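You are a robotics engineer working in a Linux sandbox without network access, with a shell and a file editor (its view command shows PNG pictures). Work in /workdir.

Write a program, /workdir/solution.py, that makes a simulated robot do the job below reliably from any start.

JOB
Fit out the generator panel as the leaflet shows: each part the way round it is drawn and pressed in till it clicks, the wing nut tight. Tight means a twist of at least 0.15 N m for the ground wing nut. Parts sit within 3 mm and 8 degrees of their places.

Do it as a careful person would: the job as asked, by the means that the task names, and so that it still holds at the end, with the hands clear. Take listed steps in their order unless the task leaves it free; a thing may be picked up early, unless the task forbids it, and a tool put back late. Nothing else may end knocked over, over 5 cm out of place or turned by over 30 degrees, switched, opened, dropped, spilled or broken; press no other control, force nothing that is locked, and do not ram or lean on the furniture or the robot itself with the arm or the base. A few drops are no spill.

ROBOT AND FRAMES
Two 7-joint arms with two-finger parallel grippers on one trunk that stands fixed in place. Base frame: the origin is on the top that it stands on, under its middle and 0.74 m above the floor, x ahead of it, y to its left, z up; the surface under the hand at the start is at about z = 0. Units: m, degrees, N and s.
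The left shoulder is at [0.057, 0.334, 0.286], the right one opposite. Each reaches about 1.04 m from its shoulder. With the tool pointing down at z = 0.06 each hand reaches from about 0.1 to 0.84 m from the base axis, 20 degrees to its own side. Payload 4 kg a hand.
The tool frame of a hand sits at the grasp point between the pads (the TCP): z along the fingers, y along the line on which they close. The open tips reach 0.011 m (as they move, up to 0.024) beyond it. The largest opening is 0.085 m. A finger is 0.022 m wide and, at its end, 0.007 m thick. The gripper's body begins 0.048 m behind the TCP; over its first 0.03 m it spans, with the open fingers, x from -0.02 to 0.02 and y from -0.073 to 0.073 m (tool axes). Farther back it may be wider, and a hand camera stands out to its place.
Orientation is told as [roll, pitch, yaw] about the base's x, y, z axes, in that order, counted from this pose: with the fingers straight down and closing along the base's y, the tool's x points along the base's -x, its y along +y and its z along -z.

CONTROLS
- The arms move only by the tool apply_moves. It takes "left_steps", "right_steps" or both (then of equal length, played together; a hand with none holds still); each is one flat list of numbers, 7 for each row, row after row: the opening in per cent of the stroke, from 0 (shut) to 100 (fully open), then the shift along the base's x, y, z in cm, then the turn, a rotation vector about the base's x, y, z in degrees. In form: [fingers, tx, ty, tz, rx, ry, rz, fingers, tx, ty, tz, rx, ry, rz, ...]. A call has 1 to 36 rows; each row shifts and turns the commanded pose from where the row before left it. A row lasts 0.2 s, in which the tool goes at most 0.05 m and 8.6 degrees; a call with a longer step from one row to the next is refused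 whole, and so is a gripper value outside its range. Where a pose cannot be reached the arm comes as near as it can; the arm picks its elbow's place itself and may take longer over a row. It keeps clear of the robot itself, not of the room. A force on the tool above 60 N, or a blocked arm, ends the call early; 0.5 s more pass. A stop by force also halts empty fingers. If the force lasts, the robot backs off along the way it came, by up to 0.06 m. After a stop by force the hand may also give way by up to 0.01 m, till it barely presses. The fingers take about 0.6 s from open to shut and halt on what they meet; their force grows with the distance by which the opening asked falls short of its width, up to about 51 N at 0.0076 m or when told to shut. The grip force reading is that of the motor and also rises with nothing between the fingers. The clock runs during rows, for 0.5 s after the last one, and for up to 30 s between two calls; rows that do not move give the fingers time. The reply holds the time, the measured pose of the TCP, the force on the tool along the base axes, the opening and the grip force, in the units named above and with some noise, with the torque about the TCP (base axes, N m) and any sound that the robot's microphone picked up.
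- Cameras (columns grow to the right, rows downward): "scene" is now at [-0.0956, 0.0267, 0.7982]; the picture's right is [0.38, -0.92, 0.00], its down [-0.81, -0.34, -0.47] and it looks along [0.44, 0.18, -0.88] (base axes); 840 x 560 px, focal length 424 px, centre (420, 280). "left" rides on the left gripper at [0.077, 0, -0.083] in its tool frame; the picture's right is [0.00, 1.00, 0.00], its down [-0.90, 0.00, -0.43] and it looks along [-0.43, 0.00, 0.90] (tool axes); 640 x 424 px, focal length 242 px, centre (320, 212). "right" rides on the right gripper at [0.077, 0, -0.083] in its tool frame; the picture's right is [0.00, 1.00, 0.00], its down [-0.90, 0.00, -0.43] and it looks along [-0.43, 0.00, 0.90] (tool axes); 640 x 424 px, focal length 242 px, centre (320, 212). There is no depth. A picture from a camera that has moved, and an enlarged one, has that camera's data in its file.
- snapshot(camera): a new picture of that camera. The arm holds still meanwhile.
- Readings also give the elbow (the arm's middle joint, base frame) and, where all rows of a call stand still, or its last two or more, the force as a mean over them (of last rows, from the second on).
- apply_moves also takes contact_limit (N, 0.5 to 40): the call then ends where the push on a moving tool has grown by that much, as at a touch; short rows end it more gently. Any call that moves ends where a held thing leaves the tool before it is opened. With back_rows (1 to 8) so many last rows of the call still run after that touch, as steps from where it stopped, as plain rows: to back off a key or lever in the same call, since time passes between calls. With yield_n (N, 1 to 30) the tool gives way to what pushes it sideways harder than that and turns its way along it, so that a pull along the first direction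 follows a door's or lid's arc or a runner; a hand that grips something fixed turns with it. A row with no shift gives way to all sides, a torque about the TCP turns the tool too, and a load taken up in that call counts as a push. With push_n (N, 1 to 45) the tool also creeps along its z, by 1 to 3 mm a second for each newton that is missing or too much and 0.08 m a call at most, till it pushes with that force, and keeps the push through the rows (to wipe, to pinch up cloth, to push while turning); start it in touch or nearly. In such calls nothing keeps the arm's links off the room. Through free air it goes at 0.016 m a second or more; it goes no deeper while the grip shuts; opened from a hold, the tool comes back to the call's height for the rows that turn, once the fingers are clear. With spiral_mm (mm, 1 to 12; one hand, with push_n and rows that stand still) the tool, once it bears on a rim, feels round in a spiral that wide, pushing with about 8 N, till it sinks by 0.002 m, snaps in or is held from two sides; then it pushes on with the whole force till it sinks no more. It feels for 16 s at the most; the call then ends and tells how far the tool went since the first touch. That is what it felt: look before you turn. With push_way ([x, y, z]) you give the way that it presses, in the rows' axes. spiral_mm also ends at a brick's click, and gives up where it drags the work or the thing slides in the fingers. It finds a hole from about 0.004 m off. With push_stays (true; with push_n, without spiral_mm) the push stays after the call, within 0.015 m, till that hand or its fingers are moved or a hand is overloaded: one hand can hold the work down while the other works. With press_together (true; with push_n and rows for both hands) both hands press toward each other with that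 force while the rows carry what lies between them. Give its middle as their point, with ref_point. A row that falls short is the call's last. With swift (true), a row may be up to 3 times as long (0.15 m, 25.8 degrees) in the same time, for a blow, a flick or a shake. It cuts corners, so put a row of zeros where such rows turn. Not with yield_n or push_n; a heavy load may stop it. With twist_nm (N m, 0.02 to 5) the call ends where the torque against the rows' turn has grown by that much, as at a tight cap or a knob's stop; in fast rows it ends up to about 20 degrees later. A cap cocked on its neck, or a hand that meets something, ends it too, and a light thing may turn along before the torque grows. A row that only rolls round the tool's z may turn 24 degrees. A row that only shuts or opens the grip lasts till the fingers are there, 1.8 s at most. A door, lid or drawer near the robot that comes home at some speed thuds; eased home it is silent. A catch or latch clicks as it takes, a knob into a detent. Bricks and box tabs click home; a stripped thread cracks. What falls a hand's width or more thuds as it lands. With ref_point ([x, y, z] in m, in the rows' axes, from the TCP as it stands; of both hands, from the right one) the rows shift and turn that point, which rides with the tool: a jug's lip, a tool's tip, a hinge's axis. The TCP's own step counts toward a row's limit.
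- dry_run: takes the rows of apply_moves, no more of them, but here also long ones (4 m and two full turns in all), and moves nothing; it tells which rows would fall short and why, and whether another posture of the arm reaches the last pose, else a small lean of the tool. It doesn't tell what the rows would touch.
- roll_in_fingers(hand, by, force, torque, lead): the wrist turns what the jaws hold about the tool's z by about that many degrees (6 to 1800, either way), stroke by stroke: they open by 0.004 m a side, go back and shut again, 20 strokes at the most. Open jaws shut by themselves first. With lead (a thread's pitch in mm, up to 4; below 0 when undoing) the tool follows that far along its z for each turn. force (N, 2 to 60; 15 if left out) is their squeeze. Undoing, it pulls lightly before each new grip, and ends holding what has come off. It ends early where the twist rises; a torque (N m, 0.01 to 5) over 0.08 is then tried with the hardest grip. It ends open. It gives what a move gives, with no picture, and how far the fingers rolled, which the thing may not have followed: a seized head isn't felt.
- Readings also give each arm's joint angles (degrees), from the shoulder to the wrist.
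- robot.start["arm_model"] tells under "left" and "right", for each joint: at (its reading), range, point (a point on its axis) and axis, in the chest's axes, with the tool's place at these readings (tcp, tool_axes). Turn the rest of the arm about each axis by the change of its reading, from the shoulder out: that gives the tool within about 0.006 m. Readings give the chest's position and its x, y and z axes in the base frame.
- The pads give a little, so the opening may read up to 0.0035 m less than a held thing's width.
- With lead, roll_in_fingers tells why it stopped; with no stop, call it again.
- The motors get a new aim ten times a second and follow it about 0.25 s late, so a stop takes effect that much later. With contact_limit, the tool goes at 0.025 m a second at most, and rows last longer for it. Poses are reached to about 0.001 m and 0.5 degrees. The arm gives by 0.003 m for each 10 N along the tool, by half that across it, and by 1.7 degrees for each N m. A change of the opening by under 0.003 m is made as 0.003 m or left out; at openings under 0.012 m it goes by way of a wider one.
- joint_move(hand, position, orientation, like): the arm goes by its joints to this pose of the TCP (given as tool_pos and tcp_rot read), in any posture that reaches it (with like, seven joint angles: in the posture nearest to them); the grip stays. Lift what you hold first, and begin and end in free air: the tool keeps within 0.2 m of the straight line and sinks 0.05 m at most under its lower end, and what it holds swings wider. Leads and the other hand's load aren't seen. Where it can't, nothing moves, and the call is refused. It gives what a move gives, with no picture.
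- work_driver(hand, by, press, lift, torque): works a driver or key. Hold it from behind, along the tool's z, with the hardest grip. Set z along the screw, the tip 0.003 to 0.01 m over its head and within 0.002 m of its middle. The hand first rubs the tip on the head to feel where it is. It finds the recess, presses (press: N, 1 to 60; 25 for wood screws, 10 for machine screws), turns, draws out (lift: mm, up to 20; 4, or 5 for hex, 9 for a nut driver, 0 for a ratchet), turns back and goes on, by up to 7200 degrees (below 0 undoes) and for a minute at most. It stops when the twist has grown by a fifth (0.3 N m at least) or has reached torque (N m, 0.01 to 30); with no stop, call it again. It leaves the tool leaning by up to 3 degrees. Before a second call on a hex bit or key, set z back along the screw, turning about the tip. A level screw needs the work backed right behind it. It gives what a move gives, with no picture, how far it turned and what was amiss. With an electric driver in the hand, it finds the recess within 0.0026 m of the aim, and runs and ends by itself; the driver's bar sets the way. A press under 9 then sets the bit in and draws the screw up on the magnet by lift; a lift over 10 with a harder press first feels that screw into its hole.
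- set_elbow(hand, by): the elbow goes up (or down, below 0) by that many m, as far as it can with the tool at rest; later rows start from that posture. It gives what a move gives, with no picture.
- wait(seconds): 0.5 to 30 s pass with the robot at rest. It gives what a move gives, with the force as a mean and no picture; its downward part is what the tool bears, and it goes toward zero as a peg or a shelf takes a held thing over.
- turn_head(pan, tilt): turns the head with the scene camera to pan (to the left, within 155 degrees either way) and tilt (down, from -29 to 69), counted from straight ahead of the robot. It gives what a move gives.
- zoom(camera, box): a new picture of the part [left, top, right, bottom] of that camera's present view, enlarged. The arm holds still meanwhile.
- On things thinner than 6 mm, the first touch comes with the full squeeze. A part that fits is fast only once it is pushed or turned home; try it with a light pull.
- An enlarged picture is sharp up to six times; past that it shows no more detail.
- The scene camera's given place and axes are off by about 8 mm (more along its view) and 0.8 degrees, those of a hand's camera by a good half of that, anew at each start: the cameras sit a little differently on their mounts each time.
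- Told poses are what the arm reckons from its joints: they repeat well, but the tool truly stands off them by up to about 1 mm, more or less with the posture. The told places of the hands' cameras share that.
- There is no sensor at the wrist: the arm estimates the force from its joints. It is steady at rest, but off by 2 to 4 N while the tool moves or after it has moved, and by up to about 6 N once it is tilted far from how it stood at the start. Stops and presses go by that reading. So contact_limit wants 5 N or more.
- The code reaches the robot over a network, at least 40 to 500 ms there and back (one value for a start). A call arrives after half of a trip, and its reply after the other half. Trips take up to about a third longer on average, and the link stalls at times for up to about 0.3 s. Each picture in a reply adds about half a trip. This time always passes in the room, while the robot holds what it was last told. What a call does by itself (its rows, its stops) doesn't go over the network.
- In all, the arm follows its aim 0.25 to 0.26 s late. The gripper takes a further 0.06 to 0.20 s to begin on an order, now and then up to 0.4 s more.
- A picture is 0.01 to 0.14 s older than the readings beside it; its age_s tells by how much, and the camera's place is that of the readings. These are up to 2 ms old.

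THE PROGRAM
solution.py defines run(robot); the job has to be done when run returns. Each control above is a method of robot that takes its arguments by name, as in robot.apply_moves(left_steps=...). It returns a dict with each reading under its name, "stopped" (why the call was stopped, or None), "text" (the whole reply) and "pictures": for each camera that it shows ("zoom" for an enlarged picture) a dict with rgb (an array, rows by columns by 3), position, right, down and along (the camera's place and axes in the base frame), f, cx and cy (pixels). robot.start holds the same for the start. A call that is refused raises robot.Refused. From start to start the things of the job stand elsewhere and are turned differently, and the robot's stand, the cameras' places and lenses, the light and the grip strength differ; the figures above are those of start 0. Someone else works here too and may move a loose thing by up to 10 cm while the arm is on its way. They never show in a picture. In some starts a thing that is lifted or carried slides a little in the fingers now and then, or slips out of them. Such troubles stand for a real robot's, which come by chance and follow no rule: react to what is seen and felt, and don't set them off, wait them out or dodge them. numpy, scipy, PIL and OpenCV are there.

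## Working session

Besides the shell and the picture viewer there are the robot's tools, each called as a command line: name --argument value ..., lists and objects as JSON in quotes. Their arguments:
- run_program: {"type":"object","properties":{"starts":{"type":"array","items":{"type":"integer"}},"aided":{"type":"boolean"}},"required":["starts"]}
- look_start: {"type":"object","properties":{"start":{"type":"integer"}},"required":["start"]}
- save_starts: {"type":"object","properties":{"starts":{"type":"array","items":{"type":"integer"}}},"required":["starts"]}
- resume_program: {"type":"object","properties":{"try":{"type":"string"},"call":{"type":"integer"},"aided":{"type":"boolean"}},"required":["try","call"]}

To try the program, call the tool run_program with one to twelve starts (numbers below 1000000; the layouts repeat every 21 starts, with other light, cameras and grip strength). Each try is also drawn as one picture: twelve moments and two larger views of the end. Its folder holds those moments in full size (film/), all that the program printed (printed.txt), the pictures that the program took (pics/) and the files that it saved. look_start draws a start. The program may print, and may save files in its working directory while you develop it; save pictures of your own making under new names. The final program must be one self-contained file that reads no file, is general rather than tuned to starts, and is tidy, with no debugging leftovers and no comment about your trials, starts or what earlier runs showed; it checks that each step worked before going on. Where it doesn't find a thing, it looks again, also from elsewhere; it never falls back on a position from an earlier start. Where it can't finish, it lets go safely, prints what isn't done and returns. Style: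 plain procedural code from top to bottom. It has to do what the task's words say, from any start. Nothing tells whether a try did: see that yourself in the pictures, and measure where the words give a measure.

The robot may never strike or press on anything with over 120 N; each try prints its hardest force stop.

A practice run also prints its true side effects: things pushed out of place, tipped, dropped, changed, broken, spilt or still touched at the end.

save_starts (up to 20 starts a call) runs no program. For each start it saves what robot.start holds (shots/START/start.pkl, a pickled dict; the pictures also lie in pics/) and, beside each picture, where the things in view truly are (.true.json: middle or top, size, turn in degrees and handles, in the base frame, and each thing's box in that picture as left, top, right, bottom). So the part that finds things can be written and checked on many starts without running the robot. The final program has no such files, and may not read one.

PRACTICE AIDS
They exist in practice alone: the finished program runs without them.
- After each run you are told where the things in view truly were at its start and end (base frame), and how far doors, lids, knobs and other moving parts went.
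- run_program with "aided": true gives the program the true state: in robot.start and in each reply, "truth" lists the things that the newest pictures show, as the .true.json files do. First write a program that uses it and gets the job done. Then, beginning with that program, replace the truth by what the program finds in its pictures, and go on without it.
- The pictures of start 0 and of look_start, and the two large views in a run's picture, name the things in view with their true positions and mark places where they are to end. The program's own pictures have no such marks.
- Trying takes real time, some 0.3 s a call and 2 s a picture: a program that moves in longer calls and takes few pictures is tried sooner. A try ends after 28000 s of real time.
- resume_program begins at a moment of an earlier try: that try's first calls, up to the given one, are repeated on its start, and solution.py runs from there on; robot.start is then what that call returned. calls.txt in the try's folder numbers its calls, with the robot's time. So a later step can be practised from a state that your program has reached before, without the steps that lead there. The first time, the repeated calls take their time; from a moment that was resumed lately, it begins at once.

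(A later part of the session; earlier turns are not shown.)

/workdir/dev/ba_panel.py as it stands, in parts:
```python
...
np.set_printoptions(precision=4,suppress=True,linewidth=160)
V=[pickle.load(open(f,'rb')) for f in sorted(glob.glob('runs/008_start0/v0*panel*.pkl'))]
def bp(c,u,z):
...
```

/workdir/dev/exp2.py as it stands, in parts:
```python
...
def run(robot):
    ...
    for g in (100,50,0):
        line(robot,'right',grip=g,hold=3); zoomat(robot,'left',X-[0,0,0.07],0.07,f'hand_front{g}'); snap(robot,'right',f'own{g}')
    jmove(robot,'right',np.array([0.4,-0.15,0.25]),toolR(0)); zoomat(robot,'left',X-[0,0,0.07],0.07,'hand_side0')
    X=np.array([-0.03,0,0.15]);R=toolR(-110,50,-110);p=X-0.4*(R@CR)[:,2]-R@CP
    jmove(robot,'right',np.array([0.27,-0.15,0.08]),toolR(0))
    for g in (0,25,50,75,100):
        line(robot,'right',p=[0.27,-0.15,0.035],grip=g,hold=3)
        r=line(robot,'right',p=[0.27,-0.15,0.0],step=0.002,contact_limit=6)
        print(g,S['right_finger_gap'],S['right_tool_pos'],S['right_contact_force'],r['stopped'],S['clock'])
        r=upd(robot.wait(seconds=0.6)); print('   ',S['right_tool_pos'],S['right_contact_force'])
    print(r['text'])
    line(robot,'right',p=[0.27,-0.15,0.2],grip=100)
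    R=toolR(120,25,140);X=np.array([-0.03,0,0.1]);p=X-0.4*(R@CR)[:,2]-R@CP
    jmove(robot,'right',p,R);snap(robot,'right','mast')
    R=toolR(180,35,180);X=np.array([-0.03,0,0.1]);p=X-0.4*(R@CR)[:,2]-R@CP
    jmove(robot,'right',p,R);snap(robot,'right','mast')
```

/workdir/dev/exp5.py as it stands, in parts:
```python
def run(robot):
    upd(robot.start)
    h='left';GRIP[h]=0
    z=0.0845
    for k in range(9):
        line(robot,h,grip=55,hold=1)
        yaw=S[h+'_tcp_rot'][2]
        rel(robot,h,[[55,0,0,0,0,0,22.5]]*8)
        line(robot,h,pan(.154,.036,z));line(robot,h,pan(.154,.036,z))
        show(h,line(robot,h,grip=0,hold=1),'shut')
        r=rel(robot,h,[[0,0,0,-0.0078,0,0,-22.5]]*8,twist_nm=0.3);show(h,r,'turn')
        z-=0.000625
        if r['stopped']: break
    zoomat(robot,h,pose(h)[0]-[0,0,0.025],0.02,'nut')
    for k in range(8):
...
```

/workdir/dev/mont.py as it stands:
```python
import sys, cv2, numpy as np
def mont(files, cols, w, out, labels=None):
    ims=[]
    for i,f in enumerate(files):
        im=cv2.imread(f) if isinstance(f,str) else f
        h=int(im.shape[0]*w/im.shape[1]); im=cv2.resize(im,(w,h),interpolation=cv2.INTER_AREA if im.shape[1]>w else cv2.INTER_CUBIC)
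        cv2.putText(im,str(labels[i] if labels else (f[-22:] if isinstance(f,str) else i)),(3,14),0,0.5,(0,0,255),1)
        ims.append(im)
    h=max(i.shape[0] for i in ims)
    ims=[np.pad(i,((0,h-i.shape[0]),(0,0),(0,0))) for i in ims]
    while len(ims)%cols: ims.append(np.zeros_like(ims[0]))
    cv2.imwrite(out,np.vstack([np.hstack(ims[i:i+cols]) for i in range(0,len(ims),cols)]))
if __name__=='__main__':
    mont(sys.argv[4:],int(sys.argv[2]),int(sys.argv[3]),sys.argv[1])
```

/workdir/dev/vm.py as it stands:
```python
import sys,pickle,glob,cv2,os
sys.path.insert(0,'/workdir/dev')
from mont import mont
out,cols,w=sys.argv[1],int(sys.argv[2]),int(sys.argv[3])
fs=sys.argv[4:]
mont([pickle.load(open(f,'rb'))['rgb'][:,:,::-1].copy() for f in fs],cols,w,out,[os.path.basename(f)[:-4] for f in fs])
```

```bash
cd /workdir; d=$(ls -d runs/* | tail -1); cat $d/printed.txt | sed 's/stopped in row/ST/; s/(left hand): the//; s/; the commanded pose.*{/ {/' | cut -c1-210 | grep -v '^jm'; python3 dev/vm.py tmp/a.png 4 400 $d/v0*
```

```text
shut t 127.9 p [153.9362  36.6687  85.    ] [0.0, 0.0, -154.8] F [0.8, -0.9, -1.2] T [-0.26, -0.03, -0.11] gap 0.0168 51.5 None {}
turn t 131.0 p [153.7378  35.7684  84.    ] [-0.3, 0.1, 24.6] F [-4.4, -0.6, -1.0] T [-0.08, -0.1, 0.09] gap 0.0168 50.9 None {}
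shut t 138.2 p [154.6378  35.7699  83.8   ] [-0.2, -0.2, -155.0] F [-0.4, 0.6, -1.7] T [-0.11, -0.08, 0.1] gap 0.0168 51.0 None {}
turn t 140.9 p [153.3362  36.6677  83.3   ] [-0.3, -0.1, 25.1] F [0.6, 4.1, -0.9] T [-0.13, -0.02, 0.1] gap 0.0168 51.1 None {}
shut t 147.8 p [154.6373  36.0699  82.9   ] [-0.3, 0.0, -155.0] F [2.1, -0.5, -1.3] T [-0.11, -0.02, -0.1] gap 0.0168 51.3 None {}
turn t 152.0 p [153.4366  36.4679  82.4   ] [-0.5, -0.2, 25.0] F [2.3, 2.0, -2.2] T [0.05, 0.03, 0.02] gap 0.0168 51.0 None {}
shut t 159.1 p [154.4378  35.7696  83.1   ] [-0.2, -0.1, -155.0] F [1.2, -2.6, -1.5] T [0.06, -0.12, 0.12] gap 0.0168 50.7 None {}
turn t 161.7 p [153.4366  36.4679  82.2   ] [-0.5, 0.0, 24.9] F [-1.7, 1.5, -1.3] T [-0.17, -0.29, 0.13] gap 0.0168 50.8 None {}
shut t 168.5 p [154.7387  35.2701  82.    ] [-0.1, -0.1, -155.2] F [0.5, 0.7, -2.1] T [-0.13, -0.05, 0.14] gap 0.0168 50.3 None {}
turn t 171.2 p [153.0361  36.7672  81.1   ] [-0.5, -0.5, 24.8] F [-0.5, 3.6, -2.2] T [0.07, -0.28, 0.02] gap 0.0168 51.4 None {}
shut t 178.2 p [153.9359  36.8687  81.4   ] [-0.1, 0.0, -155.0] F [0.5, -0.5, -1.5] T [-0.1, -0.12, -0.07] gap 0.0168 51.2 None {}
turn t 181.9 p [153.738   35.6684  80.8   ] [-0.4, 0.2, 24.5] F [-3.1, -1.7, -0.9] T [0.29, 0.02, 0.02] gap 0.0168 50.6 None {}
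shut t 189.4 p [154.6387  35.2699  80.9   ] [-0.2, -0.1, -155.0] F [0.7, -1.1, -1.9] T [-0.02, -0.07, 0.1] gap 0.0168 50.8 None {}
turn t 192.0 p [153.0357  36.9672  80.2   ] [-0.6, -0.2, 24.6] F [1.7, 3.8, -1.2] T [-0.09, -0.26, 0.08] gap 0.0168 50.5 None {}
shut t 199.1 p [154.9382  35.5705  79.5   ] [-0.3, 0.0, -155.1] F [1.4, -0.3, -2.2] T [-0.05, 0.17, 0.06] gap 0.0168 50.7 None {}
turn t 201.7 p [153.2361  36.7675  78.8   ] [-0.5, -0.3, 25.1] F [-0.6, 3.5, 0.1] T [-0.17, -0.1, 0.03] gap 0.0168 50.7 None {}
shut t 208.8 p [154.1368  36.3691  78.8   ] [-0.1, -0.2, -155.0] F [-0.3, 0.0, -2.1] T [0.0, -0.08, -0.06] gap 0.0168 50.8 None {}
turn t 212.2 p [153.6371  36.1682  78.5   ] [-0.1, 0.2, 67.6] F [0.6, 0.3, -1.7] T [0.0, 0.16, -0.31] gap 0.0157 50.5 ST 8  torque grew by the amount asked {}
more t 213.5 p [153.5371  36.168   78.5   ] [-0.2, 0.1, 66.7] F [0.2, 1.1, -0.4] T [0.08, 0.11, 0.0] gap 0.0157 50.6 None {}
[0.07, -0.01, -0.01, -0.02]
more t 219.0 p [153.5371  36.168   78.5   ] [-0.2, 0.0, 64.9] F [-0.5, 0.9, -1.4] T [0.08, -0.18, 0.14] gap 0.0157 50.6 None {}
[0.17, -0.1, 0.13, 0.07]
more t 224.4 p [153.5371  36.168   78.5   ] [-0.2, 0.0, 63.0] F [-0.9, 0.8, -1.2] T [-0.07, -0.09, 0.13] gap 0.0157 50.7 None {}
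[0.08, 0.01, 0.09, 0.08]
more t 229.9 p [153.2368  36.3675  78.5   ] [-0.2, 0.0, 61.3] F [-0.8, 1.0, -1.6] T [-0.11, -0.23, 0.29] gap 0.0157 51.0 None {}
[0.23, 0.07, 0.23, 0.04]
more t 235.4 p [153.2368  36.3675  78.5   ] [-0.1, 0.0, 59.3] F [-0.4, 0.3, -1.8] T [0.0, -0.1, 0.26] gap 0.0161 50.3 None {}
[0.15, 0.18, 0.08, 0.22]
more t 240.8 p [153.2368  36.3675  78.5   ] [-0.3, 0.2, 57.1] F [-0.7, 0.9, -1.6] T [0.08, -0.24, 0.29] gap 0.0161 50.7 None {}
[0.34, 0.22, 0.21, 0.12]
more t 246.3 p [153.2368  36.3675  78.5   ] [-0.2, 0.3, 55.3] F [-1.3, 0.1, -0.5] T [0.13, -0.12, 0.55] gap 0.0161 50.9 None {}
[0.24, 0.27, 0.39, 0.32]
more t 251.8 p [153.2368  36.3675  78.5   ] [-0.3, 0.0, 53.3] F [-1.6, 0.7, 0.6] T [0.16, -0.19, 0.61] gap 0.0161 50.8 None {}
[0.44, 0.27, 0.32, 0.47]
grip t 266.6 p [-291.869   -75.3095   49.3   ] [-0.2, -0.1, -131.9] F [-0.3, 0.7, -1.9] T [0.02, -0.05, 0.16] gap 0.0399 51.0 None {}
down t 276.9 p [-155.8378  -35.772    83.7   ] [0.0, 0.3, -89.9] F [0.2, 1.9, -4.1] T [0.17, -0.02, 0.15] gap 0.0399 50.5 ST 10  force on the tool changed by as much as was asked {}
push t 278.1 p [-156.0369  -36.2724   82.9   ] [0.0, 0.2, -89.8] F [0.3, 0.5, -3.1] T [0.18, 0.08, 0.28] gap 0.0399 50.9 None {}
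push t 279.2 p [-155.7382  -35.5719   81.8   ] [0.0, 0.4, -89.9] F [-0.6, 3.1, -1.9] T [0.13, 0.08, 0.18] gap 0.0399 50.7 None {}
push t 280.4 p [-156.038   -35.6724   81.    ] [-0.2, 0.0, -90.0] F [-1.8, 1.7, -2.1] T [0.12, -0.22, 0.16] gap 0.0399 51.1 None {}
push t 281.6 p [-156.1375  -35.9726   80.    ] [-0.3, 0.1, -90.0] F [-2.3, 3.5, -2.4] T [0.11, -0.31, 0.05] gap 0.0399 50.5 None {}
push t 282.8 p [-156.138   -35.6726   79.6   ] [-0.3, 0.2, -90.0] F [-2.5, 5.1, -0.6] T [0.05, -0.36, 0.02] gap 0.0399 50.7 None {}
push t 283.9 p [-156.4375  -35.9731   78.    ] [-0.3, 0.0, -90.0] F [-1.1, 2.1, -2.5] T [0.1, -0.24, 0.12] gap 0.0399 50.8 None {}
push t 285.1 p [-156.1373  -36.0726   77.2   ] [-0.3, 0.1, -90.0] F [-2.2, 4.3, -1.0] T [0.05, -0.22, 0.06] gap 0.0399 51.0 None {}
push t 286.3 p [-156.138   -35.6726   76.4   ] [-0.3, 0.2, -90.0] F [-1.4, 4.6, 0.0] T [0.05, -0.19, 0.09] gap 0.0399 50.5 None {}
push t 287.4 p [-156.238   -35.6727   75.4   ] [-0.3, 0.0, -90.0] F [-0.8, 2.8, -1.0] T [0.01, -0.11, 0.11] gap 0.0399 50.6 None {}
push t 288.6 p [-156.438   -35.6731   74.6   ] [-0.3, 0.2, -90.1] F [-1.6, 5.0, 0.2] T [0.01, -0.14, 0.13] gap 0.0399 51.1 None {}
push t 289.8 p [-156.338   -35.6729   73.5   ] [-0.3, 0.2, -90.1] F [-1.6, 4.3, -0.6] T [0.0, -0.02, 0.01] gap 0.0399 50.6 None {}
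push t 291.0 p [-156.3382  -35.5729   72.9   ] [-0.3, 0.2, -90.1] F [-2.2, 4.1, -1.1] T [-0.02, -0.09, 0.04] gap 0.0399 50.9 None {}
push t 292.1 p [-156.3375  -35.9729   71.3   ] [-0.4, 0.1, -90.0] F [-1.3, 4.2, -1.5] T [0.05, -0.01, 0.13] gap 0.0399 50.4 None {}
push t 293.3 p [-156.5378  -35.7733   70.3   ] [-0.4, 0.1, -90.0] F [-2.9, 3.4, -0.8] T [0.06, -0.15, 0.19] gap 0.0399 50.9 None {}
open t 295.7 p [-155.2378  -35.771    77.7   ] [-0.3, 0.3, -90.1] F [-0.4, 1.3, -2.7] T [-0.12, -0.04, -0.04] gap 0.0556 0.0 None {}
grip t 305.1 p [-322.7276   72.8368   41.7   ] [0.1, 0.4, -0.2] F [-2.5, 0.5, -0.5] T [0.07, -0.35, 0.11] gap 0.0217 50.8 None {}
down t 314.2 p [41.4371 36.0724 72.    ] [-0.2, 0.2, -90.5] F [0.2, 1.7, -1.2] T [-0.02, -0.02, 0.17] gap 0.0217 50.8 ST 12  force on the tool changed by as much as was asked {}
push t 315.3 p [41.4369 36.1724 71.9   ] [-0.1, 0.2, -90.5] F [-0.2, 1.8, 0.9] T [-0.03, -0.06, 0.16] gap 0.0217 51.4 None {}
push t 316.5 p [41.5373 35.9726 71.9   ] [0.0, 0.2, -90.4] F [0.5, 2.9, 3.4] T [0.02, -0.08, 0.16] gap 0.0217 50.5 None {}
push t 317.7 p [41.4369 36.1724 71.8   ] [-0.1, 0.2, -90.5] F [-0.9, 2.4, 6.5] T [-0.02, -0.01, 0.16] gap 0.0217 50.8 None {}
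push t 318.9 p [41.5369 36.1726 71.8   ] [0.0, 0.2, -90.4] F [-0.3, 3.4, 9.2] T [0.0, -0.03, 0.16] gap 0.0217 50.4 None {}
push t 320.0 p [41.5369 36.1726 71.8   ] [0.0, 0.2, -90.4] F [-0.6, 3.8, 11.8] T [0.0, -0.03, 0.16] gap 0.0217 51.2 None {}
push t 321.2 p [41.5369 36.1726 71.7   ] [0.0, 0.2, -90.4] F [-1.0, 4.1, 14.6] T [0.0, -0.03, 0.15] gap 0.0217 51.3 None {}
push t 322.4 p [41.5368 36.2726 71.7   ] [0.1, 0.3, -90.4] F [-1.4, 4.2, 17.3] T [0.01, -0.02, 0.17] gap 0.0217 50.8 None {}
push t 323.5 p [41.5368 36.2726 71.7   ] [0.1, 0.3, -90.4] F [-1.9, 4.4, 20.1] T [0.01, 0.0, 0.17] gap 0.0217 51.6 None {}
push t 324.7 p [41.1376 35.7719 70.7   ] [0.0, 0.3, -90.4] F [-2.7, 5.1, 21.0] T [0.05, -0.05, 0.11] gap 0.0217 51.2 None {'heard': 'snap'}
push t 325.9 p [41.1376 35.7719 70.7   ] [0.0, 0.4, -90.4] F [-3.3, 6.0, 23.8] T [0.04, -0.06, 0.09] gap 0.0217 50.5 None {}
push t 327.1 p [41.2376 35.772  70.7   ] [0.0, 0.4, -90.4] F [-3.8, 6.2, 26.5] T [0.04, -0.04, 0.09] gap 0.0217 51.0 None {}
push t 328.2 p [41.2376 35.772  70.7   ] [0.1, 0.4, -90.4] F [-4.1, 6.4, 29.2] T [0.05, -0.03, 0.11] gap 0.0217 50.8 None {}
push t 329.4 p [41.2376 35.772  70.7   ] [0.1, 0.4, -90.4] F [-4.5, 6.7, 32.1] T [0.04, -0.01, 0.09] gap 0.0217 51.1 None {}
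push t 330.6 p [41.2376 35.772  70.7   ] [0.1, 0.4, -90.4] F [-4.9, 6.8, 35.0] T [0.05, 0.0, 0.09] gap 0.0217 50.6 None {}
open t 333.3 p [41.1376 35.7719 70.7   ] [0.1, 0.3, -90.4] F [-0.5, 1.3, -1.4] T [-0.08, -0.11, 0.12] gap 0.0385 0.0 None {}
grip t 341.3 p [-378.8485   27.4388   48.7   ] [0.3, -0.1, -46.0] F [0.3, 0.3, -1.3] T [0.07, -0.03, -0.05] gap 0.028 50.6 None {}
down t 350.6 p [-21.0631  36.1633  76.9   ] [0.4, 0.2, -90.0] F [0.2, 2.4, -2.7] T [-0.05, -0.01, 0.1] gap 0.028 50.5 ST 12  force on the tool changed by as much as was asked {}
push t 351.7 p [-21.0633  36.2633  77.    ] [0.3, 0.3, -90.1] F [-0.3, 4.3, -1.8] T [0.0, 0.0, 0.07] gap 0.028 50.7 None {}
push t 352.9 p [-20.7612  35.0638  75.2   ] [0.2, 0.2, -90.0] F [-1.7, 2.9, -1.5] T [-0.17, 0.03, 0.12] gap 0.028 50.6 None {}
push t 354.1 p [-21.2611  34.9629  74.8   ] [0.1, 0.3, -90.0] F [-1.6, 3.4, -1.0] T [-0.08, 0.08, 0.16] gap 0.028 50.8 None {}
push t 355.2 p [-21.2612  35.0629  74.5   ] [0.1, 0.2, -90.0] F [-1.9, 2.9, 0.1] T [-0.07, 0.12, 0.18] gap 0.028 50.6 None {}
push t 356.4 p [-21.2612  35.0629  74.3   ] [0.0, 0.3, -90.0] F [-2.3, 2.9, 3.6] T [-0.05, 0.19, 0.18] gap 0.028 51.0 None {}
push t 357.6 p [-21.1616  35.2631  73.7   ] [0.0, 0.3, -90.0] F [-1.2, 4.1, 6.1] T [-0.04, 0.21, 0.16] gap 0.028 51.0 None {}
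push t 358.8 p [-21.1616  35.2631  73.7   ] [0.0, 0.3, -90.0] F [-1.2, 3.9, 6.3] T [-0.02, 0.24, 0.17] gap 0.028 50.3 None {}
push t 359.9 p [-21.1616  35.2631  73.2   ] [0.1, 0.3, -90.0] F [-1.5, 3.6, 7.8] T [0.0, 0.21, 0.19] gap 0.028 51.0 None {}
push t 361.1 p [-21.1616  35.2631  73.    ] [0.1, 0.2, -90.0] F [-2.1, 4.1, 12.4] T [-0.06, 0.22, 0.18] gap 0.028 51.4 None {}
push t 362.3 p [-21.1618  35.3631  72.7   ] [0.1, 0.1, -90.0] F [-2.3, 4.1, 15.2] T [-0.06, 0.22, 0.19] gap 0.028 51.0 None {}
push t 363.5 p [-21.1618  35.3631  72.7   ] [0.1, 0.1, -90.0] F [-2.6, 4.1, 15.8] T [-0.07, 0.2, 0.2] gap 0.028 51.0 None {}
push t 364.6 p [-21.2623  35.6629  72.1   ] [0.1, 0.0, -90.0] F [-2.9, 4.7, 18.1] T [-0.2, 0.17, 0.21] gap 0.028 50.5 None {}
push t 365.8 p [-21.1626  35.8631  71.7   ] [0.2, 0.1, -90.0] F [-2.8, 4.5, 20.7] T [-0.18, 0.25, 0.2] gap 0.028 50.6 None {}
push t 367.0 p [-21.1628  35.9631  71.6   ] [0.2, 0.1, -90.0] F [-3.1, 4.5, 21.6] T [-0.15, 0.27, 0.21] gap 0.028 50.6 None {}
open t 369.7 p [-21.2626  35.8629  72.5   ] [0.2, 0.3, -90.0] F [0.4, -0.1, -2.0] T [0.08, -0.11, 0.11] gap 0.0427 0.1 None {}
```

View /workdir/tmp/a.png

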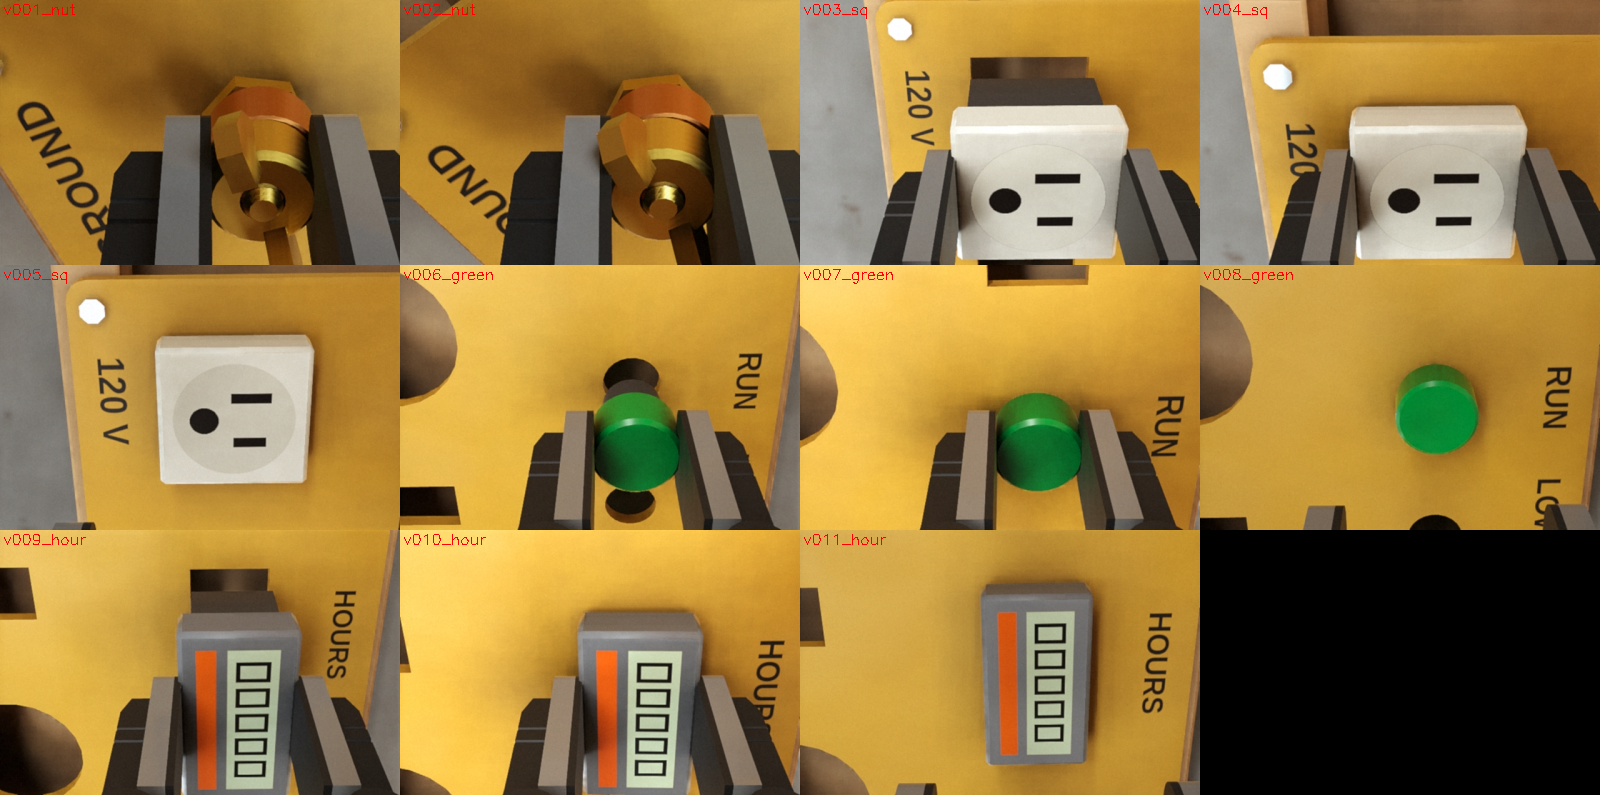

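```bash
cd /workdir; mkdir -p dev/src
cat > dev/src/a_geometry.py <<'E'
"""Fit out the generator panel as its leaflet shows.

The panel, the leaflet and the parts are found by laying models of their shapes over the pictures.
Each part is picked up, stood upright on the table first where need be, measured in the fingers,
set into its place and pressed until it clicks; the wing nut is run down and tightened.

Poses are 4 x 4 matrices in the base frame, in metres.  The models are written in millimetres.
"""
import itertools

import cv2
import numpy as np
from scipy.optimize import least_squares
from scipy.spatial import ConvexHull
from scipy.spatial.transform import Rotation

# ---------------------------------------------------------------- geometry

MM = 0.001
X, Y, Z = np.eye(3)
inverse = np.linalg.inv


def length(v):
    return np.linalg.norm(v, axis=-1)


def unit(v):
    v = np.asarray(v, float)
    return v / np.maximum(length(v), 1e-12)[..., None]


def frame(rotation=np.eye(3), position=(0, 0, 0)):
    pose = np.eye(4)
    pose[:3, :3], pose[:3, 3] = rotation, position
    return pose


def shift(*position):
    return frame(position=position)


def turn(axis, degrees):
    return frame(Rotation.from_rotvec(unit(axis) * np.radians(degrees)).as_matrix())


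def carry(pose, points):
    """The points of a thing, as they lie when it has this pose."""
    return np.asarray(points) @ pose[:3, :3].T + pose[:3, 3]


def nudged(pose, step):
    """The pose after a shift (step[:3]) and a turn (step[3:], radians) along its own axes."""
    return pose @ frame(Rotation.from_rotvec(step[3:]).as_matrix(), step[:3])


def rotation_between(first, second):
    """The rotation vector, in degrees about the base's axes, that takes one pose to the other."""
    return Rotation.from_matrix(second[:3, :3] @ first[:3, :3].T).as_rotvec(degrees=True)


def lean_of(axis):
    """Degrees between an axis and straight up."""
    return np.degrees(np.arccos(np.clip(axis[..., 2], -1, 1)))


# ---------------------------------------------------------------- shapes

def oblong(width, depth, x=0, y=0):
    return np.array([[1, 1], [-1, 1], [-1, -1], [1, -1]]) * [width / 2, depth / 2] + [x, y]


def circle(diameter, x=0, y=0, corners=32):
    angles = np.arange(corners) * 2 * np.pi / corners
    return np.c_[np.cos(angles), np.sin(angles)] * diameter / 2 + [x, y]


def layer(outline, z):
    return np.c_[outline, np.broadcast_to(z, len(outline))]


def solid(colour, *layers):
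    """A convex piece: its corners, its face planes, and its edges with the normals beside them."""
    corners = np.vstack(layers) * MM
    hull = ConvexHull(corners)
    edges = []
    for face, plane, beside in zip(hull.simplices, hull.equations, hull.neighbors):
        for k, other in enumerate(hull.equations[beside]):
            if plane[:3] @ other[:3] < 0.99999 and tuple(plane) < tuple(other):
                edges.append([*corners[np.delete(face, k)], plane[:3], other[:3]])
    return dict(colour=colour, corners=corners, edges=edges, planes=np.unique(hull.equations.round(6), axis=0))


def block(colour, width, depth, low, high, bevel):
    return solid(colour, *[layer(oblong(width - 2 * bevel, depth - 2 * bevel), z) for z in (low, high)],
                 *[layer(outline, z) for z in (low + bevel, high - bevel)
                   for outline in (oblong(width, depth - 2 * bevel), oblong(width - 2 * bevel, depth))])


def drum(colour, diameter, low, high, bevel, x=0, y=0):
    return solid(colour, *[layer(circle(diameter - 2 * bevel, x, y), z) for z in (low, high)],
                 *[layer(circle(diameter, x, y), z) for z in (low + bevel, high - bevel)])


def mark(colour, outline, z):
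    """Something flat that is printed on a top face, or the mouth of a bore."""
    corners = layer(outline, z) * MM
    return dict(colour=colour, corners=corners, planes=None,
                edges=[[a, b, Z, -Z] for a, b in zip(corners, np.roll(corners, 1, axis=0))])


def model(pieces, spacing=1.2 * MM):
    """Gather pieces, and set points along all their edges for the pictures to be searched at."""
    rows = []
    for index, piece in enumerate(pieces):
        for a, b, first, second in piece["edges"]:
            count = max(1, int(length(b - a) / spacing))
            rows += [[*(a + (b - a) * (k + 0.5) / count), *unit(b - a), *first, *second, length(b - a) / count, index]
                     for k in range(count)]
    rows = np.array(rows)
    corners = np.vstack([piece["corners"] for piece in pieces])
    return dict(pieces=pieces, points=rows[:, 0:3], along=rows[:, 3:6], first=rows[:, 6:9], second=rows[:, 9:12],
                span=rows[:, 12], owner=rows[:, 13].astype(int), corners=corners,
                middle=(corners.min(0) + corners.max(0)) / 2, half=np.ptp(corners, axis=0) / 2)

E
cat > dev/src/c_fit.py <<'E'

# ---------------------------------------------------------------- laying a model over a picture

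def project(view, points):
    local = (np.asarray(points) - view["pose"][:3, 3]) @ view["pose"][:3, :3]
    return local[..., :2] / np.maximum(local[..., 2:], 1e-3) * view["f"] + view["centre"]


def point_under(view, pixel, height):
    """Where the ray through a pixel comes down to this height."""
    ray = view["pose"][:3, :3] @ [*((np.asarray(pixel) - view["centre"]) / view["f"]), 1]
    return view["pose"][:3, 3] + ray * (height - view["pose"][2, 3]) / min(ray[2], -1e-3)


def pixel_size(view, point):
    return max(view["pose"][:3, 2] @ (point - view["pose"][:3, 3]), 0.02) / view["f"]


def sample(image, pixels):
    """The image's values at an array (rows x columns x 2) of places."""
    return cv2.remap(image, (pixels - 0.5).astype(np.float32), None, cv2.INTER_LINEAR, borderMode=cv2.BORDER_REPLICATE)


def hidden_by(planes, eye, points):
    """Which points a convex piece hides from the eye."""
    outside = points @ planes[:, :3].T + planes[:, 3] + 0.05 * MM
    rate = unit(eye - points) @ planes[:, :3].T
    crossing = -outside / np.where(np.abs(rate) < 1e-9, 1e-9, rate)
    enter = np.where(rate <= -1e-9, crossing, 0).max(1)
    leave = np.where(rate > -1e-9, crossing, np.inf).min(1)
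    return leave > np.maximum(enter, 0)


def outline_points(shape, pose, view, screens=()):
    """Indices of the model's edge points that show as an outline or a marking in this view."""
    eye = carry(inverse(pose), view["pose"][:3, 3])
    sight = eye - shape["points"]
    chosen = np.flatnonzero(((sight * shape["first"]).sum(1) > 0) != ((sight * shape["second"]).sum(1) > 0))
    for index, piece in enumerate(shape["pieces"]):
        if piece["planes"] is not None:
            chosen = chosen[(shape["owner"][chosen] == index) | ~hidden_by(piece["planes"], eye, shape["points"][chosen])]
    for piece, its_pose in screens:
        to_piece = inverse(its_pose) @ pose
        chosen = chosen[~hidden_by(piece["planes"], carry(to_piece, eye), carry(to_piece, shape["points"][chosen]))]
    pixels = project(view, carry(pose, shape["points"][chosen]))
    return chosen[((pixels > 4) & (pixels < np.array(view["image"].shape[1::-1]) - 4)).all(1)]


def find_edges(shape, pose, view, chosen, reach):
    """Search across each outline point for the picture's edge, up to reach pixels away.

    Returns where it was found, the direction of the search and how clear it is (0 to 1)."""
    points = carry(pose, shape["points"][chosen])
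    pixels = project(view, points)
    along = unit(project(view, points + 0.1 * MM * shape["along"][chosen] @ pose[:3, :3].T) - pixels)
    across = along[:, ::-1] * [1, -1]
    steps = np.arange(-int(reach) - 3, int(reach) + 4)
    line = pixels[:, None] + steps[:, None] * across[:, None]
    profile = sum(sample(view["image"], line + side * along[:, None]) for side in (-2, -1, 0, 1, 2)) / 5
    slope = length(profile[:, 2:] - profile[:, :-2])
    before, peak, after = slope[:, :-2], slope[:, 1:-1], slope[:, 2:]
    contrast = peak / np.sqrt(profile[:, 2:-2].mean(2) + 20)
    clear = np.where((peak >= before) & (peak > after), contrast ** 2 / (contrast ** 2 + 2), 0)
    best = (clear * contrast ** 0.3 * np.exp(-0.5 * (steps[2:-2] / (reach + 1)) ** 2)).argmax(1)
    rows = np.arange(len(best))
    bend = np.minimum((before - 2 * peak + after)[rows, best], -1e-3)
    offset = steps[2:-2][best] + np.clip(0.5 * (before - after)[rows, best] / bend, -0.5, 0.5)
    return pixels + offset[:, None] * across, across, clear[rows, best]


def fit(shape, pose, view, freedom, reach, axes=np.eye(3), screens=()):
    """Move a model until its outline lies on the picture's edges.

    freedom tells how far off the pose may be along and about the given axes (m, radians), reach how
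    far off the outline may be (m).  Returns the pose and the share of the outline that was met."""
    pivot = frame(axes, carry(pose, shape["middle"]))
    relative = inverse(pivot) @ pose
    reach = reach / pixel_size(view, pivot[:3, 3])
    step = np.zeros(6)
    for reach in [*np.geomspace(max(reach, 2), 2, 7), 2]:
        chosen = outline_points(shape, pose, view, screens)
        if len(chosen) < 8:
            return pose, 0.0
        found, across, clear = find_edges(shape, pose, view, chosen, reach)
        points = carry(relative, shape["points"][chosen])

        def misses(trial):
            return ((project(view, carry(nudged(pivot, trial), points)) - found) * across).sum(1)
        miss = misses(step)
        slopes = np.transpose([misses(step + 1e-6 * one) - miss for one in np.eye(6)]) * 1e6
        change = np.zeros(6)
        for width in np.geomspace(reach, reach / 4, 6):
            weights = clear / (1 + ((miss + slopes @ change) / width) ** 2) ** 2 / reach ** 2
            change = np.linalg.solve(slopes.T @ (slopes * weights[:, None]) + np.diag(1 / np.square(freedom)),
                                     -slopes.T @ (weights * miss) - step / np.square(freedom))
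        step += change
        pose = nudged(pivot, step) @ relative
    return pose, outline_met(shape, pose, view, screens)[0]


def outline_met(shape, pose, view, screens=()):
    """The share of the model's outline that lies on edges of the picture, and that outline's length."""
    chosen = outline_points(shape, pose, view, screens)
    if len(chosen) < 8:
        return 0.0, 0.0
    slack = max(1.0, 0.2 * MM / pixel_size(view, carry(pose, shape["middle"])))
    found, _, clear = find_edges(shape, pose, view, chosen, 2 * slack)
    miss = length(found - project(view, carry(pose, shape["points"][chosen])))
    return np.average(clear * np.exp(-0.5 * (miss / slack) ** 2), weights=shape["span"][chosen]), shape["span"][chosen].sum()

E
cat > dev/common.py <<'E'
import sys,glob,pickle,os,json
import numpy as np, cv2
np.set_printoptions(precision=4,suppress=True,linewidth=170)
def load(g,upto='z'):
    for f in sorted(glob.glob('/workdir/dev/src/*.py')):
        if os.path.basename(f)[0]<=upto: exec(compile(open(f).read(),f,'exec'),g)
def oldview(g,c,cal=np.eye(4)):
    from scipy.spatial.transform import Rotation
    R=Rotation.from_matrix(np.c_[c['right'],c['down'],c['along']]).as_matrix()
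    T=g['frame'](R,c['position'])
    return dict(told=T,pose=T@cal,f=c['f'],centre=np.array([c['cx'],c['cy']]),rgb=c['rgb'],image=cv2.GaussianBlur(c['rgb'].astype(np.float32),(0,0),0.7),hand=c.get('hand'),tag=c.get('tag'),S=c.get('S'))
def overlay(g,view,items,k=1,screens=()):
    im=np.ascontiguousarray(view['rgb'][:,:,::-1])
    if k!=1: im=cv2.resize(im,None,fx=k,fy=k,interpolation=cv2.INTER_CUBIC)
    for shape,pose in items:
        ch=g['outline_points'](shape,pose,view,screens)
        for u in g['project'](view,g['carry'](pose,shape['points'][ch])):
            cv2.circle(im,tuple(int(a*k*16-8) for a in u),18,(255,0,255),-1,cv2.LINE_AA,4)
    return im
sys.path.insert(0,'/workdir/dev')
from mont import mont
E
cat > dev/cal0.py <<'E'
from common import *
load(globals(),'c')
H=[(148,-36,25.8),(89,-36,16.8,28.8),(27,-36,44.8),(-35,-36,16.8,28.8),(-90,-36,34.8,34.8),(-155,-36,34.8,34.8),(89,36,16.8),(42,36,16.8),(-20,36,44.8,22.8),(-95,36,42.8,42.8),(-160,36,22.8,28.8)]
def cut(o,sign):
    c=layer(o,42)*MM
    return dict(colour='',corners=c,planes=None,edges=[[a,b,Z,sign*unit(np.cross(b-a,Z))] for a,b in zip(c,np.roll(c,1,axis=0))])
def mk(H,out): return model([cut(circle(h[2],h[0],h[1]) if len(h)==3 else oblong(h[2],h[3],h[0],h[1]),1) for h in H]+[cut(oblong(*out),-1)],3*MM)
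P=mk(H,(380,160))
V=[pickle.load(open(f,'rb')) for f in sorted(glob.glob('runs/008_start0/v0*panel*.pkl'))]
# told mount
for c in V[::3]:
    S=c['S'];h=c['hand'];T=frame(Rotation.from_euler('xyz',S[h+'_tcp_rot'],degrees=True).as_matrix()@np.diag([-1,1,-1]),S[h+'_tool_pos'])
    M=inverse(T)@oldview(globals(),c)['told'];print(h,M[:3,3],M[:3,2],M[:3,0])
cal={'left':np.array([-7.8,-5.6,-2.4,0,-8.3,10.2])/1000,'right':np.array([-.5,-5.7,5.6,-7.6,-2,6.6])/1000}
PP=shift(.2944,.2491,0)@turn(Z,-90.1)
obs=[]
for c in V:
    v=oldview(globals(),c,nudged(np.eye(4),cal[c['hand']]))
    T,sc=fit(P,PP,v,[.002]*3+[.005]*3,0.004)
    ch=outline_points(P,T,v);q,n,w=find_edges(P,T,v,ch,2)
    m=((project(v,carry(T,P['points'][ch]))-q)*n).sum(1);ok=(abs(m)<1.5)&(w>.5)
    obs.append((v,ch[ok],q[ok],n[ok]));print(c['tag'],round(sc,2),len(ch),np.median(abs(m)).round(2),(T[:3,3]-PP[:3,3])*1000)
nH=len(H)+1
N=np.where((P['first']@Z>0.9)[:,None],P['second'],P['first'])
def res(x):
    pts=P['points']+np.c_[x[15:15+3*nH].reshape(nH,3)[P['owner'],:2],np.zeros(len(N))]-N*x[15:15+3*nH].reshape(nH,3)[P['owner'],2:]/2
    T=shift(x[0],x[1],0)@turn(Z,np.degrees(x[2]));r=[]
    for i,(v,ch,q,n) in enumerate(obs):
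        d=x[3:9] if v['hand']=='left' else x[9:15];o=x[15+3*nH+3*i:][:3]
        vv=dict(v,pose=shift(*o)@nudged(v['told'],d))
        m=((project(vv,carry(T,pts[ch]))-q)*n).sum(1);r+= [m/np.sqrt(1+(m/.5)**2/2),o/.0003]
    return np.concatenate(r+[x[15:15+3*nH]/.0002])
x0=np.r_[.2944,.2491,np.radians(-90.1),cal['left'],cal['right'],np.zeros(3*nH+3*len(V))]
s=least_squares(res,x0,x_scale=.001);x=s.x
print(np.median(abs(s.fun)),x[:2],np.degrees(x[2]),'\n',x[3:9]*1000,x[9:15]*1000)
for h,d in zip(H+['out'],x[15:15+3*nH].reshape(nH,3)*1000): print(h,d.round(2))
print((x[15+3*nH:].reshape(-1,3)*1000).round(1).T)
pickle.dump(dict(left=x[3:9],right=x[9:15],panel=x[:3]),open('tmp/cal0.pkl','wb'))
E
time python3 dev/cal0.py
```

```text
right [ 0.0774 -0.001  -0.084 ] [-0.4309 -0.0007  0.9024] [-0.0008  1.      0.0004]
right [ 0.0768 -0.001  -0.0837] [-0.4302  0.0004  0.9027] [-0.0016  1.     -0.0013]
left [ 0.0769 -0.0007 -0.0831] [-0.4301 -0.0002  0.9028] [0.     1.     0.0002]
left [ 0.0763 -0.0001 -0.0831] [-0.4301  0.0001  0.9028] [-0.0003  1.     -0.0002]
left [ 0.0763 -0.0007 -0.0832] [-0.4293 -0.0002  0.9031] [-0.0011  1.     -0.0003]
left [ 0.076  -0.0007 -0.0832] [-0.4293 -0.0011  0.9032] [-0.0014  1.      0.0006]
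panel_right1 0.75 456 0.39 [ 0.4155 -1.0412  1.7238]
panel_right2 0.86 423 0.1 [ 1.5538 -0.3745 -0.6189]
panel_right3 0.76 502 0.4 [2.0905 1.7258 1.2237]
panel_right4 0.54 493 0.45 [-1.0806  0.2149  3.1001]
panelz_right4 0.79 128 0.11 [ 0.0764  0.6008 -0.9543]
panelz_right4 0.7 151 0.17 [ 0.1086  0.5079 -0.4599]
panel_left0 0.6 512 0.39 [ 0.0517 -0.0505  0.2351]
panelz_left0 0.97 88 0.1 [-0.1407 -0.0818 -0.5532]
panelz_left0 0.95 101 0.1 [-0.1802 -0.1813 -0.3033]
panel_left1 0.63 531 0.52 [ 0.0245 -0.1065  0.0136]
panel_left2 0.82 414 0.16 [-0.8315 -0.6744 -0.4331]
panel_left3 0.71 491 0.36 [-1.2401 -0.2731  0.6514]
panel_left4 0.74 394 0.25 [ 0.171   0.1263 -0.0226]
panelz_left4 0.72 145 0.12 [-0.0053  0.1683 -0.4915]
panelz_left4 0.72 144 0.1 [-0.0494  0.1509 -0.4001]
panel_left5 0.7 503 0.13 [ 0.1248 -1.0891 -0.1252]
panelz_left5 0.75 255 0.08 [ 0.3863 -1.078  -0.5819]
panelz_left5 0.87 135 0.09 [ 0.3054 -0.981  -0.5613]
0.18014159906905094 [0.2945 0.2491] -90.11362375776946 
 [ -7.196   -5.6706  -2.9626   0.0854 -10.643    9.2642] [-1.1673 -4.4651  5.4367 -4.2915 -0.3797  5.1735]
(148, -36, 25.8) [ 0.01  0.02 -0.1 ]
(89, -36, 16.8, 28.8) [ 0.04  0.01 -0.03]
(27, -36, 44.8) [ 0.04  0.04 -0.12]
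(-35, -36, 16.8, 28.8) [ 0.    0.01 -0.11]
(-90, -36, 34.8, 34.8) [-0.05  0.04 -0.08]
(-155, -36, 34.8, 34.8) [-0.03  0.02 -0.08]
(89, 36, 16.8) [ 0.02 -0.04 -0.14]
(42, 36, 16.8) [ 0.03 -0.07 -0.23]
(-20, 36, 44.8, 22.8) [-0.02 -0.03 -0.01]
(-95, 36, 42.8, 42.8) [-0.01  0.    0.04]
(-160, 36, 22.8, 28.8) [ 0.02 -0.08  0.01]
out [-0.05  0.07 -0.06]
[[-0.8 -1.1 -0.3 -0.4 -0.3 -0.4  0.1  0.4  0.4  0.   0.5  1.1  0.1  0.2  0.3  0.   0.   0.1]
 [-0.1  0.1 -0.9 -0.4 -0.7 -0.5  0.3  0.2  0.3  0.   0.5  0.4 -0.3 -0.3 -0.3  0.6  0.5  0.5]
 [-0.4  0.4 -0.  -0.5  0.7  0.3 -0.3 -0.   0.1 -0.  -0.  -0.5 -0.3  0.1  0.  -0.1  0.1  0.2]]
real	0m11.812s
user	0m21.525s
sys	0m0.096s
```

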